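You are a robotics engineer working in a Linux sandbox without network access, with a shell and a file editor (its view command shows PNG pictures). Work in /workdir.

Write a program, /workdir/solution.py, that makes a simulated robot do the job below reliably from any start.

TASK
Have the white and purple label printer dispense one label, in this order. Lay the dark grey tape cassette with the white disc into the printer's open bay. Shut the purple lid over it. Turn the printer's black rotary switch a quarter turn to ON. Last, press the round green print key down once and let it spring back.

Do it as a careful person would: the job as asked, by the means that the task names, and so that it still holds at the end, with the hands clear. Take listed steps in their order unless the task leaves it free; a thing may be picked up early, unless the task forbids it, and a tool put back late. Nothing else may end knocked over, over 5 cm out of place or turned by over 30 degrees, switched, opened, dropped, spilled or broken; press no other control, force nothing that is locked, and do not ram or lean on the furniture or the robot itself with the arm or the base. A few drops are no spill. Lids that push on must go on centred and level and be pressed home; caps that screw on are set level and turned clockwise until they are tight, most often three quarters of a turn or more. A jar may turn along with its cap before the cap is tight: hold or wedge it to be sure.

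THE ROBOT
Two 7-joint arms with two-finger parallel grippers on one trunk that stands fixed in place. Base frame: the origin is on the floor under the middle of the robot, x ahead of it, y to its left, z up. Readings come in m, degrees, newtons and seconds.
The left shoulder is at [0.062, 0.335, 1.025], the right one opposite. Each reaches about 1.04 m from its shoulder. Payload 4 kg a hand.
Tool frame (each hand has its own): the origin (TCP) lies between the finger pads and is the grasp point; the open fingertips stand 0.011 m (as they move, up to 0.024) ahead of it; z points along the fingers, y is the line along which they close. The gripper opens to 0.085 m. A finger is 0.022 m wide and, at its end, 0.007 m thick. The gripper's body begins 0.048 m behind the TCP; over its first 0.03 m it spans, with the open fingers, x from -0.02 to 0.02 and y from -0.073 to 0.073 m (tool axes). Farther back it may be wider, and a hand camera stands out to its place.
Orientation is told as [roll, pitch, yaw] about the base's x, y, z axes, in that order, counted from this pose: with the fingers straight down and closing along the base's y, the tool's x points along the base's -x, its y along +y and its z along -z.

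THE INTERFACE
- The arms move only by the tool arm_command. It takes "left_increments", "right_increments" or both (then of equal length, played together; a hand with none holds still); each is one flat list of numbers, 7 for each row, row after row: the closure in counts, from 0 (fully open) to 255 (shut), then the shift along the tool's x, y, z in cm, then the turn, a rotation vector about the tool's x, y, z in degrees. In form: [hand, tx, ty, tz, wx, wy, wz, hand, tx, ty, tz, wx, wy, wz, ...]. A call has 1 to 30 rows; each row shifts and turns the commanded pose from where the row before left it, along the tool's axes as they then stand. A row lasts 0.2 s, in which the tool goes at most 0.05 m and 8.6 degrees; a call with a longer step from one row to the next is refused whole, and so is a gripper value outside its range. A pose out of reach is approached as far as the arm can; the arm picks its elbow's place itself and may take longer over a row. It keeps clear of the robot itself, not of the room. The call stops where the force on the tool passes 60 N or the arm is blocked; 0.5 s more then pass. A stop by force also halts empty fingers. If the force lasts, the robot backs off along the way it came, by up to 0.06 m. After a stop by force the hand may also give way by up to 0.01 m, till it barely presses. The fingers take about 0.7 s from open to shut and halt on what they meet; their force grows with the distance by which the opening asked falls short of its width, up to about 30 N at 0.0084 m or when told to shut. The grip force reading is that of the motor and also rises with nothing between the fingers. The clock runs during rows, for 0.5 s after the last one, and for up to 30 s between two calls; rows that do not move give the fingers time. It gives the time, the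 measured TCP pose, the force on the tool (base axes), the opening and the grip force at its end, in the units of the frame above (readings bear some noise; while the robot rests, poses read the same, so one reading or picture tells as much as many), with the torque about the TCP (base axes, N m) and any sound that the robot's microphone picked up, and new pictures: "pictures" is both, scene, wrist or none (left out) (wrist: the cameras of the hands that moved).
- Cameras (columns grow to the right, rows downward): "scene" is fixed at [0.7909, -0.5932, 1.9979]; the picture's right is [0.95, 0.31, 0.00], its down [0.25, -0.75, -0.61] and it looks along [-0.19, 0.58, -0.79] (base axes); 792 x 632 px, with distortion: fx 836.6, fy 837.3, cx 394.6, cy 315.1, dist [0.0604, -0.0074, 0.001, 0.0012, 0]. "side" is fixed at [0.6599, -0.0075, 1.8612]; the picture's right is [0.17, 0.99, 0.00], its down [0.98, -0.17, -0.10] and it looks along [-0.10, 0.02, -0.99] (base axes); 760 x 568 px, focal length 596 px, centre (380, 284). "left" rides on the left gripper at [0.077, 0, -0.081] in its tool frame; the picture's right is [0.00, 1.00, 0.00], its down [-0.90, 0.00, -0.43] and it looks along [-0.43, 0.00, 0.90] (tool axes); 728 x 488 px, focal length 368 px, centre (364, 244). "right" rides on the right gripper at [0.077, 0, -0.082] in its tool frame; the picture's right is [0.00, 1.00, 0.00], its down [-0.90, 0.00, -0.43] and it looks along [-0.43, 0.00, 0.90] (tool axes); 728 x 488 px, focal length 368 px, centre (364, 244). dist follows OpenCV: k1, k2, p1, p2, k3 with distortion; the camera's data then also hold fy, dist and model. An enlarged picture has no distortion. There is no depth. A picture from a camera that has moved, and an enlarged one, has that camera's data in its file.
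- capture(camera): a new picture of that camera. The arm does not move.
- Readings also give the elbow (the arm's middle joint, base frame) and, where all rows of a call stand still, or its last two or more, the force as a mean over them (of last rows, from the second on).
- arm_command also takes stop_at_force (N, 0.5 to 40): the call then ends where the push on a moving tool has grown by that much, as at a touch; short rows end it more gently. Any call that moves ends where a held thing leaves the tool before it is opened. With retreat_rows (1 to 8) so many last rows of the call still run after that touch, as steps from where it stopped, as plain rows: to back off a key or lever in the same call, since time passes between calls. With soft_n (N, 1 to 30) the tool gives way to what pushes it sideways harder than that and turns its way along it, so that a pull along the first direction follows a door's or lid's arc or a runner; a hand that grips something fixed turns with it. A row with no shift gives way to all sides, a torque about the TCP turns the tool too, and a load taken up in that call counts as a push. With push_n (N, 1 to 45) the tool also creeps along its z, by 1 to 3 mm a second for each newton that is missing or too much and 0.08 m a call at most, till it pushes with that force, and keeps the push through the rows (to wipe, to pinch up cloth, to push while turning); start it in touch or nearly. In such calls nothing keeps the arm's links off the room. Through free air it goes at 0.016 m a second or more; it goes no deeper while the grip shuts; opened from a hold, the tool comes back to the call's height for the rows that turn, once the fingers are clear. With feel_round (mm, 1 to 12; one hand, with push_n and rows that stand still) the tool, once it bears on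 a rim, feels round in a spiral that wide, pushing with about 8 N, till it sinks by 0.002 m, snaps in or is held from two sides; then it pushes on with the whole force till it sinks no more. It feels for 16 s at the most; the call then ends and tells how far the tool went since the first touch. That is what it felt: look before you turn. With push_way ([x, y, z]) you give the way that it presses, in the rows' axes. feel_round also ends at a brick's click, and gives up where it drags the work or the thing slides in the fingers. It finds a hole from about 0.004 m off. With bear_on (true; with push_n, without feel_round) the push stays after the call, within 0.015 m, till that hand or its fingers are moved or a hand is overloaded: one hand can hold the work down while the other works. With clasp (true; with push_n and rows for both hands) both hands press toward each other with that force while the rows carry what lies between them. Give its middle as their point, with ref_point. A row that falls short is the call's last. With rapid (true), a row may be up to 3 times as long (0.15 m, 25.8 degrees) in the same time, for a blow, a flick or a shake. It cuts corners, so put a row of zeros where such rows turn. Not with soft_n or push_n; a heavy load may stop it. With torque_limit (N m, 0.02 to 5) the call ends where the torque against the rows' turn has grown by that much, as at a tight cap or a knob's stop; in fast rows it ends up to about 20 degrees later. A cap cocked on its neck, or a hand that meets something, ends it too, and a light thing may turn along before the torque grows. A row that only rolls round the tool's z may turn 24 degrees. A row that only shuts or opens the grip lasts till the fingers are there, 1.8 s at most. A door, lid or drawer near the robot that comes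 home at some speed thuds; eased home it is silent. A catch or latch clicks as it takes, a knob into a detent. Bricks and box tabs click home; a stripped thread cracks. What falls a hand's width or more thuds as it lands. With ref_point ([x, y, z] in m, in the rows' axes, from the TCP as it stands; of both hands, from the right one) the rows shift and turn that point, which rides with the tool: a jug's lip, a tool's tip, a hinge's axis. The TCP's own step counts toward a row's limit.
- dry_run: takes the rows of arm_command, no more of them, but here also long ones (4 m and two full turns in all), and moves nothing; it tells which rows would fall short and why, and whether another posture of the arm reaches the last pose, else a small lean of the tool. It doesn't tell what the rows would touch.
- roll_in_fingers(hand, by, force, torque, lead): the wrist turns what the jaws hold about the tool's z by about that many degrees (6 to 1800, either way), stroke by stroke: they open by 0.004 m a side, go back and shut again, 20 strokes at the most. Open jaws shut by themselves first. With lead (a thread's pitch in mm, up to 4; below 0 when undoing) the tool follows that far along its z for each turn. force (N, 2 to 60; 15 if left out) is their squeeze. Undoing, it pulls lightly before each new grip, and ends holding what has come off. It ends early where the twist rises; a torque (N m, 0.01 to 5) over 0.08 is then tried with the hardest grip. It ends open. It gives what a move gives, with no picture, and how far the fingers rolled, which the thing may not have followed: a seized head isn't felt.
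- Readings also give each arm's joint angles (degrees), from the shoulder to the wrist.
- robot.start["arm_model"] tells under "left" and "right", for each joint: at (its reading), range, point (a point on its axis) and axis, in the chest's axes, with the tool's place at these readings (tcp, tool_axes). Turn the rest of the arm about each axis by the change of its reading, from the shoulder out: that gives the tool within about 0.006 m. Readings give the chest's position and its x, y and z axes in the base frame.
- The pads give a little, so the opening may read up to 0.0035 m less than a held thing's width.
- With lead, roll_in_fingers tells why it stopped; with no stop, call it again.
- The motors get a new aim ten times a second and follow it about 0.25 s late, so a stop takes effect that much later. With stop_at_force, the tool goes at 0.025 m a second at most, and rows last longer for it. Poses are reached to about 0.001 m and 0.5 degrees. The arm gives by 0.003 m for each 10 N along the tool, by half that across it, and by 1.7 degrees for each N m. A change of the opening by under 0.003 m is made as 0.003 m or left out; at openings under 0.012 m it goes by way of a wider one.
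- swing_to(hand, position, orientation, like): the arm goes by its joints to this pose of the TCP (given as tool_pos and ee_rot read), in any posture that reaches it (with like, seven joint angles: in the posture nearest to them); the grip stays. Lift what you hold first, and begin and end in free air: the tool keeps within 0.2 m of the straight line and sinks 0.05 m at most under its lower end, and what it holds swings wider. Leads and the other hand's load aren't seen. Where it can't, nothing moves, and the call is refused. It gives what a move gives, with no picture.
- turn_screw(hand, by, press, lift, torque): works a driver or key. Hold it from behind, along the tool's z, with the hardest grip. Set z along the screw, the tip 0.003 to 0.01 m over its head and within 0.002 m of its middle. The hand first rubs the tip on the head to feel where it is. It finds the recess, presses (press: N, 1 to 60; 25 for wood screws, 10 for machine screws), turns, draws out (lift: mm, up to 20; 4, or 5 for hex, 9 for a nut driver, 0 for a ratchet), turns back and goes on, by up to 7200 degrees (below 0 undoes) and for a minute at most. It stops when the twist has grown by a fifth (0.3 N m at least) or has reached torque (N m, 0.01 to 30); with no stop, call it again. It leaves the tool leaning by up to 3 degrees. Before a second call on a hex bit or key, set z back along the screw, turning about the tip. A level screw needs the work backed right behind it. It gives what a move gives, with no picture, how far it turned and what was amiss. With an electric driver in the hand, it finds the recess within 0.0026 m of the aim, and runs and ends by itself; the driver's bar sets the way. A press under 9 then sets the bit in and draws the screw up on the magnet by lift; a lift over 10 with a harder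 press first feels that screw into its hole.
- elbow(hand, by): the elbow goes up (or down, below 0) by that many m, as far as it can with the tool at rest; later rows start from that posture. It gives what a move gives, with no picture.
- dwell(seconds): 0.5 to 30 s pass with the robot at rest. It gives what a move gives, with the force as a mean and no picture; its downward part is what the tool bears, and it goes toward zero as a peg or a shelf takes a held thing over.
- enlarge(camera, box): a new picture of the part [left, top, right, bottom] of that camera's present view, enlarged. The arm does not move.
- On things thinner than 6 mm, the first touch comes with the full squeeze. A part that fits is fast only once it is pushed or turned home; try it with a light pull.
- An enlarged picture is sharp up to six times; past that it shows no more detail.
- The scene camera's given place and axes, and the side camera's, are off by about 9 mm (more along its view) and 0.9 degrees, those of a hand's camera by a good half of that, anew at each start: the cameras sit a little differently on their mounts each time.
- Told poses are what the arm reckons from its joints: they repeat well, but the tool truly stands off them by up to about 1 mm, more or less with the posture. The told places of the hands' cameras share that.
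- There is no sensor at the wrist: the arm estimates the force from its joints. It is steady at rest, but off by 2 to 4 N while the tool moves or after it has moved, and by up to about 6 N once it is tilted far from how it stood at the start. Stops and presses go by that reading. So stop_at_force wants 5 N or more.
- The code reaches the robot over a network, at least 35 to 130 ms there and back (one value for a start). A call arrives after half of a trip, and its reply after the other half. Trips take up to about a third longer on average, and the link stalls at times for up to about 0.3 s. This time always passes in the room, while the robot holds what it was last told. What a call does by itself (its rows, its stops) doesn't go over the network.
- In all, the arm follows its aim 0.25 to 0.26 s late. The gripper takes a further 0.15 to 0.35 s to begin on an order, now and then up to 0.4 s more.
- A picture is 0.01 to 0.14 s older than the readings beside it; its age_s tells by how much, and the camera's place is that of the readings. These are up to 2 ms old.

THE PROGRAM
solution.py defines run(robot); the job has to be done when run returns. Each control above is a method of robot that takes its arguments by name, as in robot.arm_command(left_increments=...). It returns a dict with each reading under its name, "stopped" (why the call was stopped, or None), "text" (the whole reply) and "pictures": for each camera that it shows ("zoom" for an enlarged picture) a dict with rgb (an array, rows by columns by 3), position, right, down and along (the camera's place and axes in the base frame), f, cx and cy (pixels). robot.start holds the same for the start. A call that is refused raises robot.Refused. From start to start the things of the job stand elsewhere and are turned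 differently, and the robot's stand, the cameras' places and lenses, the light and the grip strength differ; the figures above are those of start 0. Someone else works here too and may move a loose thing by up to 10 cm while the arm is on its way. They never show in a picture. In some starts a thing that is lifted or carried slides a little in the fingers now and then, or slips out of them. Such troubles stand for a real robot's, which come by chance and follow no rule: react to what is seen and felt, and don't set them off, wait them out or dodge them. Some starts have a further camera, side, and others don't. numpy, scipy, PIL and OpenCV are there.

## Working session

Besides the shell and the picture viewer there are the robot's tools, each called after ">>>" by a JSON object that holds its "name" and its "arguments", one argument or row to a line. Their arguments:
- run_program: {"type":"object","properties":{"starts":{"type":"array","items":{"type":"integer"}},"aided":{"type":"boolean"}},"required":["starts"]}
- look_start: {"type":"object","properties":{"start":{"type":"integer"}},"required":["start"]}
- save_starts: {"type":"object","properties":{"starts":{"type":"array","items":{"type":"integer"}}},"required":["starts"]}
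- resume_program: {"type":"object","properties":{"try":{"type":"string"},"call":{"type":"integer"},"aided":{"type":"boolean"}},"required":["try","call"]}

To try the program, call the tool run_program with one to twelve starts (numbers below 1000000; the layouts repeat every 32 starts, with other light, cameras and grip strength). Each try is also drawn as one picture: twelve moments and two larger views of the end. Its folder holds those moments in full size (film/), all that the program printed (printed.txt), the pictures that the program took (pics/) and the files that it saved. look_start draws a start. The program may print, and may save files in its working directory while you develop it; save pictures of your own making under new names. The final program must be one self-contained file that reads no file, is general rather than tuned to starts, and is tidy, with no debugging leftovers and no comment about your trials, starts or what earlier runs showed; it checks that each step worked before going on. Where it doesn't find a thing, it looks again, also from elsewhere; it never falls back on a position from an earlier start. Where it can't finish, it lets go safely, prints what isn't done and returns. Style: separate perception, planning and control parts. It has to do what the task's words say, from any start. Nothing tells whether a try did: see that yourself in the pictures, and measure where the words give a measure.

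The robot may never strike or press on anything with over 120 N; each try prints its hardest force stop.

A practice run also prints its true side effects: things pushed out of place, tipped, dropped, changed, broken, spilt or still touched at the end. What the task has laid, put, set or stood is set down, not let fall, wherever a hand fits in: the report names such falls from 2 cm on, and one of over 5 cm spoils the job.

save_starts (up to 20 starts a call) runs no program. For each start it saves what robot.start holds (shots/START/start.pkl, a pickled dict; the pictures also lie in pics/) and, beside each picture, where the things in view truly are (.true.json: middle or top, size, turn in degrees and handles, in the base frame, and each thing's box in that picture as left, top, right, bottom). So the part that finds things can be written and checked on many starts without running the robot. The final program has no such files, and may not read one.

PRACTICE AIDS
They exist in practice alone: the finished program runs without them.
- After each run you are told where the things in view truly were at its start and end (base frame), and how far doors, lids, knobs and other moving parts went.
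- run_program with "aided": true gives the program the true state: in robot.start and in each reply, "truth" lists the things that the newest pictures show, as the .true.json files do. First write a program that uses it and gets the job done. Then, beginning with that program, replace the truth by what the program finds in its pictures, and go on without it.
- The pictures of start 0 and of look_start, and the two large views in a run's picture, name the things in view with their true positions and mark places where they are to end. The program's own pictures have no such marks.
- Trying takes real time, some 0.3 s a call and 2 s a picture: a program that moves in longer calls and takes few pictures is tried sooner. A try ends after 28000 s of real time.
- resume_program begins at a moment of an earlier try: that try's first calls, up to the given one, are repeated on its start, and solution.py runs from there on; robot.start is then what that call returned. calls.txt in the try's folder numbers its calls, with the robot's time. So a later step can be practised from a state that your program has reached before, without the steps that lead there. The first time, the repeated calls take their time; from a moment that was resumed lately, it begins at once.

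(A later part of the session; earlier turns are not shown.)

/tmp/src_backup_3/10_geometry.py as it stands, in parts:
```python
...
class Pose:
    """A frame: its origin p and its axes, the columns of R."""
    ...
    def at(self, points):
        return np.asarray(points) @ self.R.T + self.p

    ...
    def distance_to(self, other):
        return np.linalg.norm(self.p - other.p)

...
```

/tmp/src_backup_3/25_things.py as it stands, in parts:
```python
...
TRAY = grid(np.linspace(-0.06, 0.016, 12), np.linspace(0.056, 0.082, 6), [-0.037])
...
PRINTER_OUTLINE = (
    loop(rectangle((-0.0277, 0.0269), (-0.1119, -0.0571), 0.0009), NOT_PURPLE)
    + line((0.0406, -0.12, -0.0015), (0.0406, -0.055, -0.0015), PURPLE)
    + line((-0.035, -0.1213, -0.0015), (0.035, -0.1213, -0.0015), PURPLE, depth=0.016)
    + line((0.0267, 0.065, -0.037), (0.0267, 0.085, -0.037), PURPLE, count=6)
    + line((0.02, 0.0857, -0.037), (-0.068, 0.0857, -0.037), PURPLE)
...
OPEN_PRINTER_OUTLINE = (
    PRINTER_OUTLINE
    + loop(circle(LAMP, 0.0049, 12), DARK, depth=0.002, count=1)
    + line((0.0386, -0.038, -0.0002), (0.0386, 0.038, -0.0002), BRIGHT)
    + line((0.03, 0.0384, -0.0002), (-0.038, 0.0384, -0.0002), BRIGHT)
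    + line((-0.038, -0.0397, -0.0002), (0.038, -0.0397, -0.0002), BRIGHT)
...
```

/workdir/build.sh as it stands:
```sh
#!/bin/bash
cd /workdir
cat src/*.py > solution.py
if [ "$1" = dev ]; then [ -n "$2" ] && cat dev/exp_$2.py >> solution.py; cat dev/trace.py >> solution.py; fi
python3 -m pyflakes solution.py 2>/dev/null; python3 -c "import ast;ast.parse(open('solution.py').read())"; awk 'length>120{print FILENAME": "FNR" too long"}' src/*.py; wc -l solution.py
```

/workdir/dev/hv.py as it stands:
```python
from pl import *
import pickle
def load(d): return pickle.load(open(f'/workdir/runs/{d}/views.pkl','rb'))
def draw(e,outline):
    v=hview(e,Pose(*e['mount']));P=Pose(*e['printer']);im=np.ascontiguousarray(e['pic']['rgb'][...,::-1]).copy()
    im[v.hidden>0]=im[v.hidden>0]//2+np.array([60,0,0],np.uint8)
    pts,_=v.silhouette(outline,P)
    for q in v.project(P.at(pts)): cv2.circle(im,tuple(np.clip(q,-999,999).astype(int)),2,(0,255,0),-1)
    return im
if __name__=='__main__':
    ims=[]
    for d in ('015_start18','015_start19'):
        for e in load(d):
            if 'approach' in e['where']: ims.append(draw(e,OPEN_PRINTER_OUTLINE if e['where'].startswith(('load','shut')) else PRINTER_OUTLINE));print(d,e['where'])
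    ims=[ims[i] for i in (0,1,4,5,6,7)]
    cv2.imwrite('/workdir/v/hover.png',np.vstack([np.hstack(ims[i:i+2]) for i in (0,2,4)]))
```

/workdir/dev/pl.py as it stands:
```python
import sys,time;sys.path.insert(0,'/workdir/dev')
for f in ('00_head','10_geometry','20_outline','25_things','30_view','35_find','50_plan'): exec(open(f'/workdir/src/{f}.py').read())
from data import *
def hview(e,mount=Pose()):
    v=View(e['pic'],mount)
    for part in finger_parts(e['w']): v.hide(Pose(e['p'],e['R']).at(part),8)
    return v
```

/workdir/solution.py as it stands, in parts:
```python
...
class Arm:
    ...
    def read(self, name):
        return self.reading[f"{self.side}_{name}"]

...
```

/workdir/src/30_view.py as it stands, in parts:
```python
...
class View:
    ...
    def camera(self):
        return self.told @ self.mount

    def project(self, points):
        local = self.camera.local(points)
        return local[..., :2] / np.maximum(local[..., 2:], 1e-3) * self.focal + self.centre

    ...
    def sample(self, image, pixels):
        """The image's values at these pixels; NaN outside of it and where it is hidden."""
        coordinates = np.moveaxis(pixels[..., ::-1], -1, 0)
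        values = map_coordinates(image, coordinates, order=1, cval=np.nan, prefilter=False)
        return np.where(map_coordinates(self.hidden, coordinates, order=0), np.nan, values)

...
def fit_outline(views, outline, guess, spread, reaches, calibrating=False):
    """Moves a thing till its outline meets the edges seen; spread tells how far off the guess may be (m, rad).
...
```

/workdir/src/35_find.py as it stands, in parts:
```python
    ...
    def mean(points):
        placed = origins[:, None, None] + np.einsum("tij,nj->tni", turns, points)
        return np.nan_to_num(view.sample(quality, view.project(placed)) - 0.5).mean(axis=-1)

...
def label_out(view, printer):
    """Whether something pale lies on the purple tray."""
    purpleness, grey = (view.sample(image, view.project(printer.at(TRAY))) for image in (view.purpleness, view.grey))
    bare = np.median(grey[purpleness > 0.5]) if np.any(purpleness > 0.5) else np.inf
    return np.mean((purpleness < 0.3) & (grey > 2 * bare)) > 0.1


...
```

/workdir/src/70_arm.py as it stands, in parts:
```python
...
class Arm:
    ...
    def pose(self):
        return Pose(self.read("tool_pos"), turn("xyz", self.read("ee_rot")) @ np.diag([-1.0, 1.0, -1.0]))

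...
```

```bash
cd /workdir && python3 dev/sum.py 023 | sed "s/\['.*\]//" | cut -c1-200; cd dev && python3 marg.py 022 023 | cut -c1-170; cd .. && grep -c "stopped in" runs/023_*/trace.txt | tr '\n' ' '
```

```text
023_start68 wallgap 0.26 q5 -26..12 q6 12..107 q7 -56..37 share 0.92 n 144 none 0 {'loadP': 18, 'shutP': 15}   cpu 2.870
023_start74 wallgap 0.22 q5 -29..14 q6 12..100 q7 -66..28 share 0.95 n 145 none 0 {'loadP': 16, 'shutP': 15, 'prinP': 6}   cpu 2.971
023_start75 wallgap 0.20 q5 -6..27 q6 -2..100 q7 -70..34 share 0.94 n 144 none 0 {'loadP': 16, 'shutP': 14}   cpu 2.598
023_start77 wallgap 0.23 q5 -9..25 q6 11..100 q7 -70..30 share 0.94 n 146 none 0 {'loadP': 17, 'shutP': 17}   cpu 2.887
023_start78 wallgap 0.24 q5 -22..14 q6 8..100 q7 -59..31 share 0.95 n 150 none 0 {'load': 10, 'loadP': 19, 'shutP': 18}   cpu 3.398
023_start80 wallgap 0.19 q5 -10..26 q6 6..100 q7 -68..23 share 0.91 n 139 none 0 {'loadP': 16, 'shutP': 16, 'turn': 8, 'prinP': 6}   cpu 2.903
023_start81 wallgap 0.26 q5 -41..-3 q6 11..104 q7 -59..37 share 0.95 n 148 none 0 {'loadP': 16, 'shutP': 22, 'prinP': 7}   cpu 2.623
023_start83 wallgap 0.27 q5 -19..19 q6 8..100 q7 -52..38 share 0.94 n 143 none 0 {'loadP': 17, 'shutP': 21, 'prinP': 6}   cpu 2.762
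023_start96 wallgap 0.23 q5 -13..33 q6 9..100 q7 -60..28 share 0.92 n 146 none 0 {'loadP': 15, 'shutP': 23, 'prinP': 8}   cpu 2.725
023_start97 wallgap 0.25 q5 -26..11 q6 11..100 q7 -57..36 share 0.95 n 146 none 0 {'loadP': 17, 'shutP': 13}   cpu 2.676
023_start101 wallgap 0.23 q5 -21..16 q6 -1..100 q7 -58..42 share 0.92 n 145 none 0 {'load': 6, 'loadP': 18, 'shutP': 18, 'prinP': 6}   cpu 3.150
023_start111 wallgap 0.23 q5 -8..26 q6 -16..100 q7 -74..28 share 0.92 n 141 none 0 {'loadP': 17, 'shutP': 10}   cpu 3.390
start44 cas 0.6/3 flat -4.1 stand 0.91/2.9 sw 0.83 lamp 0.09>1.22 label 0.00>0.29 lid 1.00 -0.2/47 -0.4/-13 -2.1/-44
start64 cas 1.0/56 flat -4.3 stand 0.88/1.4 sw 0.81 lamp 0.11>1.73 label 0.00>0.31 lid 1.00 -0.1/46 -0.6/-13 -2.5/-44
start65 cas 1.0/48 flat -5.3 stand 0.73/2.0 sw 0.87 lamp 0.09>2.82 label 0.00>0.31 lid 1.00 0.3/47 -0.1/-14 -1.7/-46
start66 cas 1.0/18 flat -5.1 stand 0.65/2.9 sw 0.85 lamp 0.09>1.69 label 0.00>0.29 lid 1.00 0.0/47 -0.5/-21 -2.0/-46
start67 cas 1.0/54 flat -4.6 stand 0.88/2.0 sw 0.88 lamp 0.08>2.15 label 0.00>0.29 lid 1.00 -0.1/48 -0.7/-13 -2.3/-44
start68 cas 1.0/10 flat -4.5 stand 0.89/1.5 sw 0.83 lamp 0.08>1.86 label 0.00>0.28 lid 1.00 -0.0/47 -0.8/-14 -2.6/-44
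start70 cas 1.0/54 flat -4.5 stand 0.90/1.6 sw 0.84 lamp 0.09>1.84 label 0.00>0.31 lid 1.00 0.3/47 -0.1/-13 -1.8/-44
start71 cas 1.0/7 flat -4.4 stand 0.65/1.7 sw 0.89 lamp 0.09>1.89 label 0.00>0.22 lid 1.00 -0.0/45 -1.0/-19 -2.5/-44
start72 cas 1.0/56 flat -4.2 stand 0.87/1.8 sw 0.83 lamp 0.11>1.68 label 0.00>0.31 lid 1.00 0.1/47 -0.2/-13 -1.6/-44
start73 cas 1.0/56 flat -4.6 stand 0.88/2.3 sw 0.83 lamp 0.10>1.80 label 0.00>0.31 lid 1.00 0.2/47 -0.0/-20 -1.4/-44
start76 cas 1.0/56 flat -4.9 stand 0.90/1.7 sw 0.82 lamp 0.10>1.68 label 0.00>0.31 lid 1.00 0.1/47 -0.3/-13 -1.6/-45
start82 cas 1.0/53 flat -4.1 stand 0.91/1.9 sw 0.80 lamp 0.11>1.46 label 0.00>0.31 lid 1.00 -0.1/47 -0.4/-14 -2.1/-44
start101 cas 1.0/53 flat -4.1 stand 0.74/2.0 sw 0.84 lamp 0.10>1.39 label 0.00>0.28 lid 1.00 0.0/47 -0.7/-14 -2.1/-44
start111 cas 1.0/56 flat -4.6 stand 0.88/1.5 sw 0.89 lamp 0.08>2.29 label 0.00>0.18 lid 1.00 -0.1/47 -0.6/-12 -1.9/-44
start68 cas 1.0/52 flat -4.9 stand 0.89/2.0 sw 0.84 lamp 0.09>1.89 label 0.00>0.26 lid 1.00 -0.1/46 -0.9/-14 -2.9/-44
start74 cas 1.0/53 flat -4.5 stand 0.90/1.6 sw 0.86 lamp 0.09>1.90 label 0.00>0.26 lid 1.00 -0.0/47 -0.0/-13 -1.9/-44
start75 cas 1.0/53 flat -3.9 stand 0.91/2.3 sw 0.89 lamp 0.09>1.69 label 0.00>0.14 lid 1.00 0.1/47 -0.2/-21 -1.7/-44
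start77 cas 1.0/54 flat -4.5 stand 0.93/2.0 sw 0.77 lamp 0.10>2.25 label 0.00>0.31 lid 1.00 0.0/46 -0.3/-15 -2.1/-46
start78 cas 1.0/49 flat -4.7 stand 0.89/2.1 sw 0.83 lamp 0.10>1.45 label 0.00>0.28 lid 1.00 0.4/46 -0.1/-14 -1.8/-44
start80 cas 1.0/53 flat -4.6 stand 0.93/1.6 sw 0.87 lamp 0.08>1.66 label 0.00>0.26 lid 1.00 0.1/47 -0.2/-19 -1.6/-44
start81 cas 1.0/56 flat -4.7 stand 0.85/1.6 sw 0.82 lamp 0.09>1.76 label 0.00>0.29 lid 1.00 0.2/46 -0.5/-13 -2.5/-44
start83 cas 1.0/53 flat -4.4 stand 0.91/2.1 sw 0.88 lamp 0.08>1.94 label 0.00>0.24 lid 1.00 -0.2/46 -1.1/-12 -3.1/-44
start96 cas 1.0/56 flat -5.0 stand 0.91/1.3 sw 0.85 lamp 0.08>2.48 label 0.00>0.17 lid 1.00 0.1/47 -0.5/-11 -1.8/-44
start97 cas 1.0/56 flat -4.4 stand 0.90/1.3 sw 0.81 lamp 0.10>1.38 label 0.00>0.31 lid 1.00 -0.2/47 -0.6/-14 -2.4/-45
runs/023_start101/trace.txt:0 runs/023_start111/trace.txt:0 runs/023_start68/trace.txt:0 runs/023_start74/trace.txt:0 runs/023_start75/trace.txt:1 runs/023_start77/trace.txt:0 runs/023_start78/trace.txt:0 runs/023_start80/trace.txt:0 runs/023_start81/trace.txt:0 runs/023_start83/trace.txt:0 runs/023_start96/trace.txt:0 runs/023_start97/trace.txt:0 
```

```bash
cd /workdir && ./build.sh && grep -n -i "truth\|pickle\|open(\|trace\|start [0-9]\|debug\|todo" solution.py; python3 - <<'E'
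import ast,re
s=open('/workdir/solution.py').read();t=ast.parse(s)
names=[]
for n in ast.walk(t):
    if isinstance(n,(ast.FunctionDef,ast.ClassDef)): names.append(n.name)
for n in t.body:
    if isinstance(n,ast.Assign):
        for x in ast.walk(n.targets[0]):
            if isinstance(x,ast.Name): names.append(x.id)
    if isinstance(n,(ast.Import,ast.ImportFrom)): names+=[a.asname or a.name for a in n.names]
print('unused:',[n for n in names if not n.startswith('__') and len(re.findall(r'\b'+n+r'\b',s))<2])
E
grep -n "^# \|^    # " solution.py
```

```text
1200 solution.py
unused: ['run']
13:# ------------------------------------------------------------------ geometry
135:# -------------------------------------------------------- shapes of the things
137:# The printer's frame: origin in the middle of the bay's rim, x toward the lid's hinge, z up.
158:# Boxes (low corner, high corner): body, tray, bay, switch block, switch, key.
193:# The cassette's frame: origin in its middle, z toward the side with the disc.
207:# The hand, in the tool frame.
243:# ---------------------------------------------------------------- perception
512:# ------------------------------------------------------------------ planning
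521:# Places of the cassette's middle, in the printer's frame. It is carried just above what lies below it.
721:# ------------------------------------------------------------------- control
```

```bash
cd /workdir/dev && cat > m2.py <<'E'
from hv import *
import glob
D=[p.split('/')[-2] for p in sorted(glob.glob('/workdir/runs/02[123]*/views.pkl'))]
rows=[];crops=[]
for d in D:
    V=load(d)
    for e in V:
        w=e['where']
        if 'approach' in w or (w.endswith('hold_at/check_hold') ):
            if 'approach' not in w: continue
            v=hview(e,Pose(*e['mount']));P=Pose(*e['printer']);out=OPEN_PRINTER_OUTLINE if w.startswith(('load','shut')) else PRINTER_OUTLINE
            scale=v.focal[0]/v.camera.distance_to(P);f=fit_outline([v],out,P,[0.003,0.003,0.001,0,0,0.02],np.maximum(scale*np.array([.004,.002]),4))
            rows.append((round(f.share,2),round(1e3*f.pose.distance_to(P),1),int(f.count),d,w))
    e=[e for e in V if e['where'].startswith('print') and 'inspect' in e['where']]
    res=[]
    for x in (e[0],e[-1]):
        v=hview(x,Pose(*x['mount']));P=Pose(*x['printer'])
        pu,gr=(v.sample(im,v.project(P.at(TRAY))) for im in (v.purpleness,v.grey));bare=np.median(gr[pu>.5])
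        res+=[np.mean(pu<.3),np.mean((pu<.3)&(gr>2*bare)),np.mean((pu<.3)&(gr>1.4*bare)),np.mean(gr>1.5*bare)]
    if res[5]<.24 or res[0]>0:
        print(d,np.round(res,2))
        q=v.project(P.at(TRAY)).mean(0).astype(int);im=x['pic']['rgb'][max(q[1]-70,0):q[1]+70,max(q[0]-70,0):q[0]+70,::-1];crops.append(cv2.resize(im,(280,280)))
print(*sorted(rows)[:5],max(r[1] for r in rows),sep='\n')
cv2.imwrite('/workdir/v/lab.png',np.hstack(crops[:5]))
E
python3 m2.py
```

```text
021_start42 [0.1  0.   0.   0.18 0.42 0.31 0.31 0.44]
021_start43 [0.17 0.   0.   0.11 0.44 0.29 0.31 0.38]
021_start44 [0.26 0.   0.   0.06 0.49 0.31 0.33 0.33]
021_start45 [0.08 0.   0.   0.14 0.39 0.29 0.31 0.31]
021_start46 [0.26 0.   0.   0.03 0.44 0.25 0.32 0.31]
021_start48 [0.39 0.   0.   0.   0.6  0.29 0.31 0.31]
021_start49 [0.03 0.   0.   0.32 0.42 0.26 0.29 0.5 ]
021_start51 [0.21 0.   0.   0.14 0.46 0.28 0.31 0.31]
021_start69 [0.17 0.   0.   0.22 0.44 0.21 0.29 0.31]
021_start79 [0.14 0.   0.   0.12 0.47 0.32 0.36 0.43]
022_start44 [0.29 0.   0.   0.04 0.51 0.29 0.35 0.33]
022_start64 [0.01 0.   0.   0.19 0.38 0.31 0.32 0.44]
022_start65 [0.01 0.   0.   0.25 0.33 0.31 0.32 0.54]
022_start66 [0.33 0.   0.   0.   0.54 0.29 0.32 0.31]
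022_start67 [0.03 0.   0.   0.29 0.38 0.28 0.29 0.49]
022_start68 [0.28 0.   0.   0.28 0.44 0.28 0.29 0.33]
022_start70 [0.24 0.   0.   0.11 0.47 0.32 0.36 0.43]
022_start71 [0.17 0.   0.   0.18 0.42 0.22 0.29 0.29]
022_start72 [0.14 0.   0.   0.15 0.43 0.29 0.31 0.38]
022_start73 [0.07 0.   0.   0.14 0.4  0.29 0.32 0.38]
022_start76 [0.18 0.   0.   0.18 0.47 0.31 0.35 0.49]
022_start82 [0.1  0.   0.   0.15 0.4  0.25 0.31 0.4 ]
023_start101 [0.21 0.   0.   0.   0.43 0.28 0.31 0.31]
023_start111 [0.32 0.   0.   0.04 0.53 0.19 0.29 0.28]
023_start68 [0.25 0.   0.   0.24 0.44 0.25 0.28 0.28]
023_start74 [0.24 0.   0.   0.21 0.43 0.31 0.32 0.56]
023_start75 [0.32 0.   0.   0.   0.5  0.12 0.22 0.21]
023_start77 [0.17 0.   0.   0.   0.43 0.29 0.31 0.29]
023_start78 [0.11 0.   0.   0.11 0.44 0.32 0.32 0.4 ]
023_start80 [0.1  0.   0.   0.18 0.38 0.26 0.31 0.42]
023_start81 [0.07 0.   0.   0.28 0.4  0.31 0.31 0.43]
023_start83 [0.29 0.   0.   0.12 0.49 0.24 0.31 0.36]
023_start96 [0.28 0.   0.   0.18 0.46 0.12 0.29 0.25]
023_start97 [0.07 0.   0.   0.12 0.42 0.29 0.31 0.39]
(np.float64(0.9), np.float64(1.2), 129, '022_start76', 'load_cassette/seat/press_on/approach')
(np.float64(0.9), np.float64(1.7), 80, '021_start42', 'turn_switch/approach')
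(np.float64(0.92), np.float64(1.0), 133, '022_start72', 'load_cassette/seat/press_on/approach')
(np.float64(0.92), np.float64(1.4), 85, '023_start78', 'turn_switch/approach')
(np.float64(0.92), np.float64(1.7), 83, '022_start76', 'turn_switch/approach')
3.6
```

View /workdir/v/lab.png

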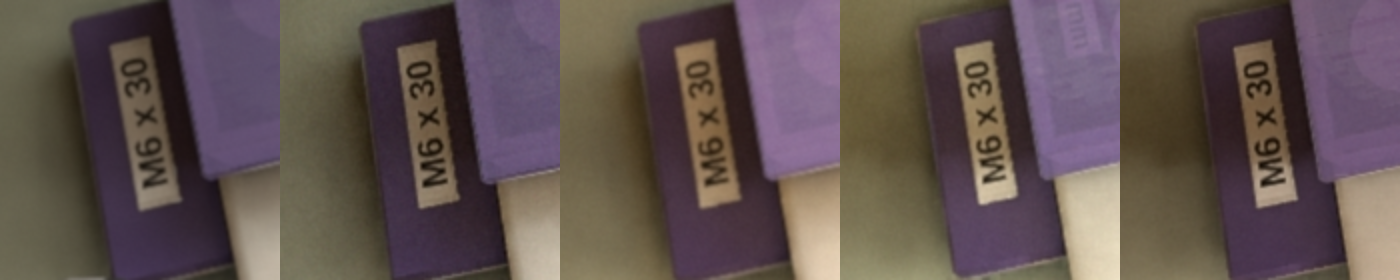

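```bash
cd /workdir && sed -i 's/(grey > 2 \* bare)) > 0.1$/(grey > 1.4 * bare)) > 0.1/' src/35_find.py && ./build.sh && grep -n "1.4 \* bare" solution.py && tail -22 solution.py && cp solution.py /tmp/solution_final_1.py && md5sum solution.py
```

```text
1200 solution.py
493:    return np.mean((purpleness < 0.3) & (grey > 1.4 * bare)) > 0.1
            self.look_at(self.printer.at(PRINTER_MIDDLE), 35, 0.25)


def run(robot):
    job = Job(robot)
    steps = [("find the printer", job.survey, 3),
             ("lay the cassette into the bay", job.load_cassette, 12),
             ("shut the lid", job.shut_lid, 4),
             ("turn the switch to ON", job.turn_switch, 4),
             ("press the print key", job.print_label, 3)]
    try:
        job.get_ready()
        while steps:
            job.attempt(*steps[0][1:])
            steps.pop(0)
        print("The label is out.")
    except (Failure, robot.Refused) as failure:
        print(f"Stopped, as {failure}. Not done: {', '.join(name for name, _, _ in steps)}.")
        with suppress(robot.Refused):
            job.let_go()
    with suppress(Setback, robot.Refused):
        job.withdraw()
c4ad6ce59a144f218724e0ffc1e11541  solution.py
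```

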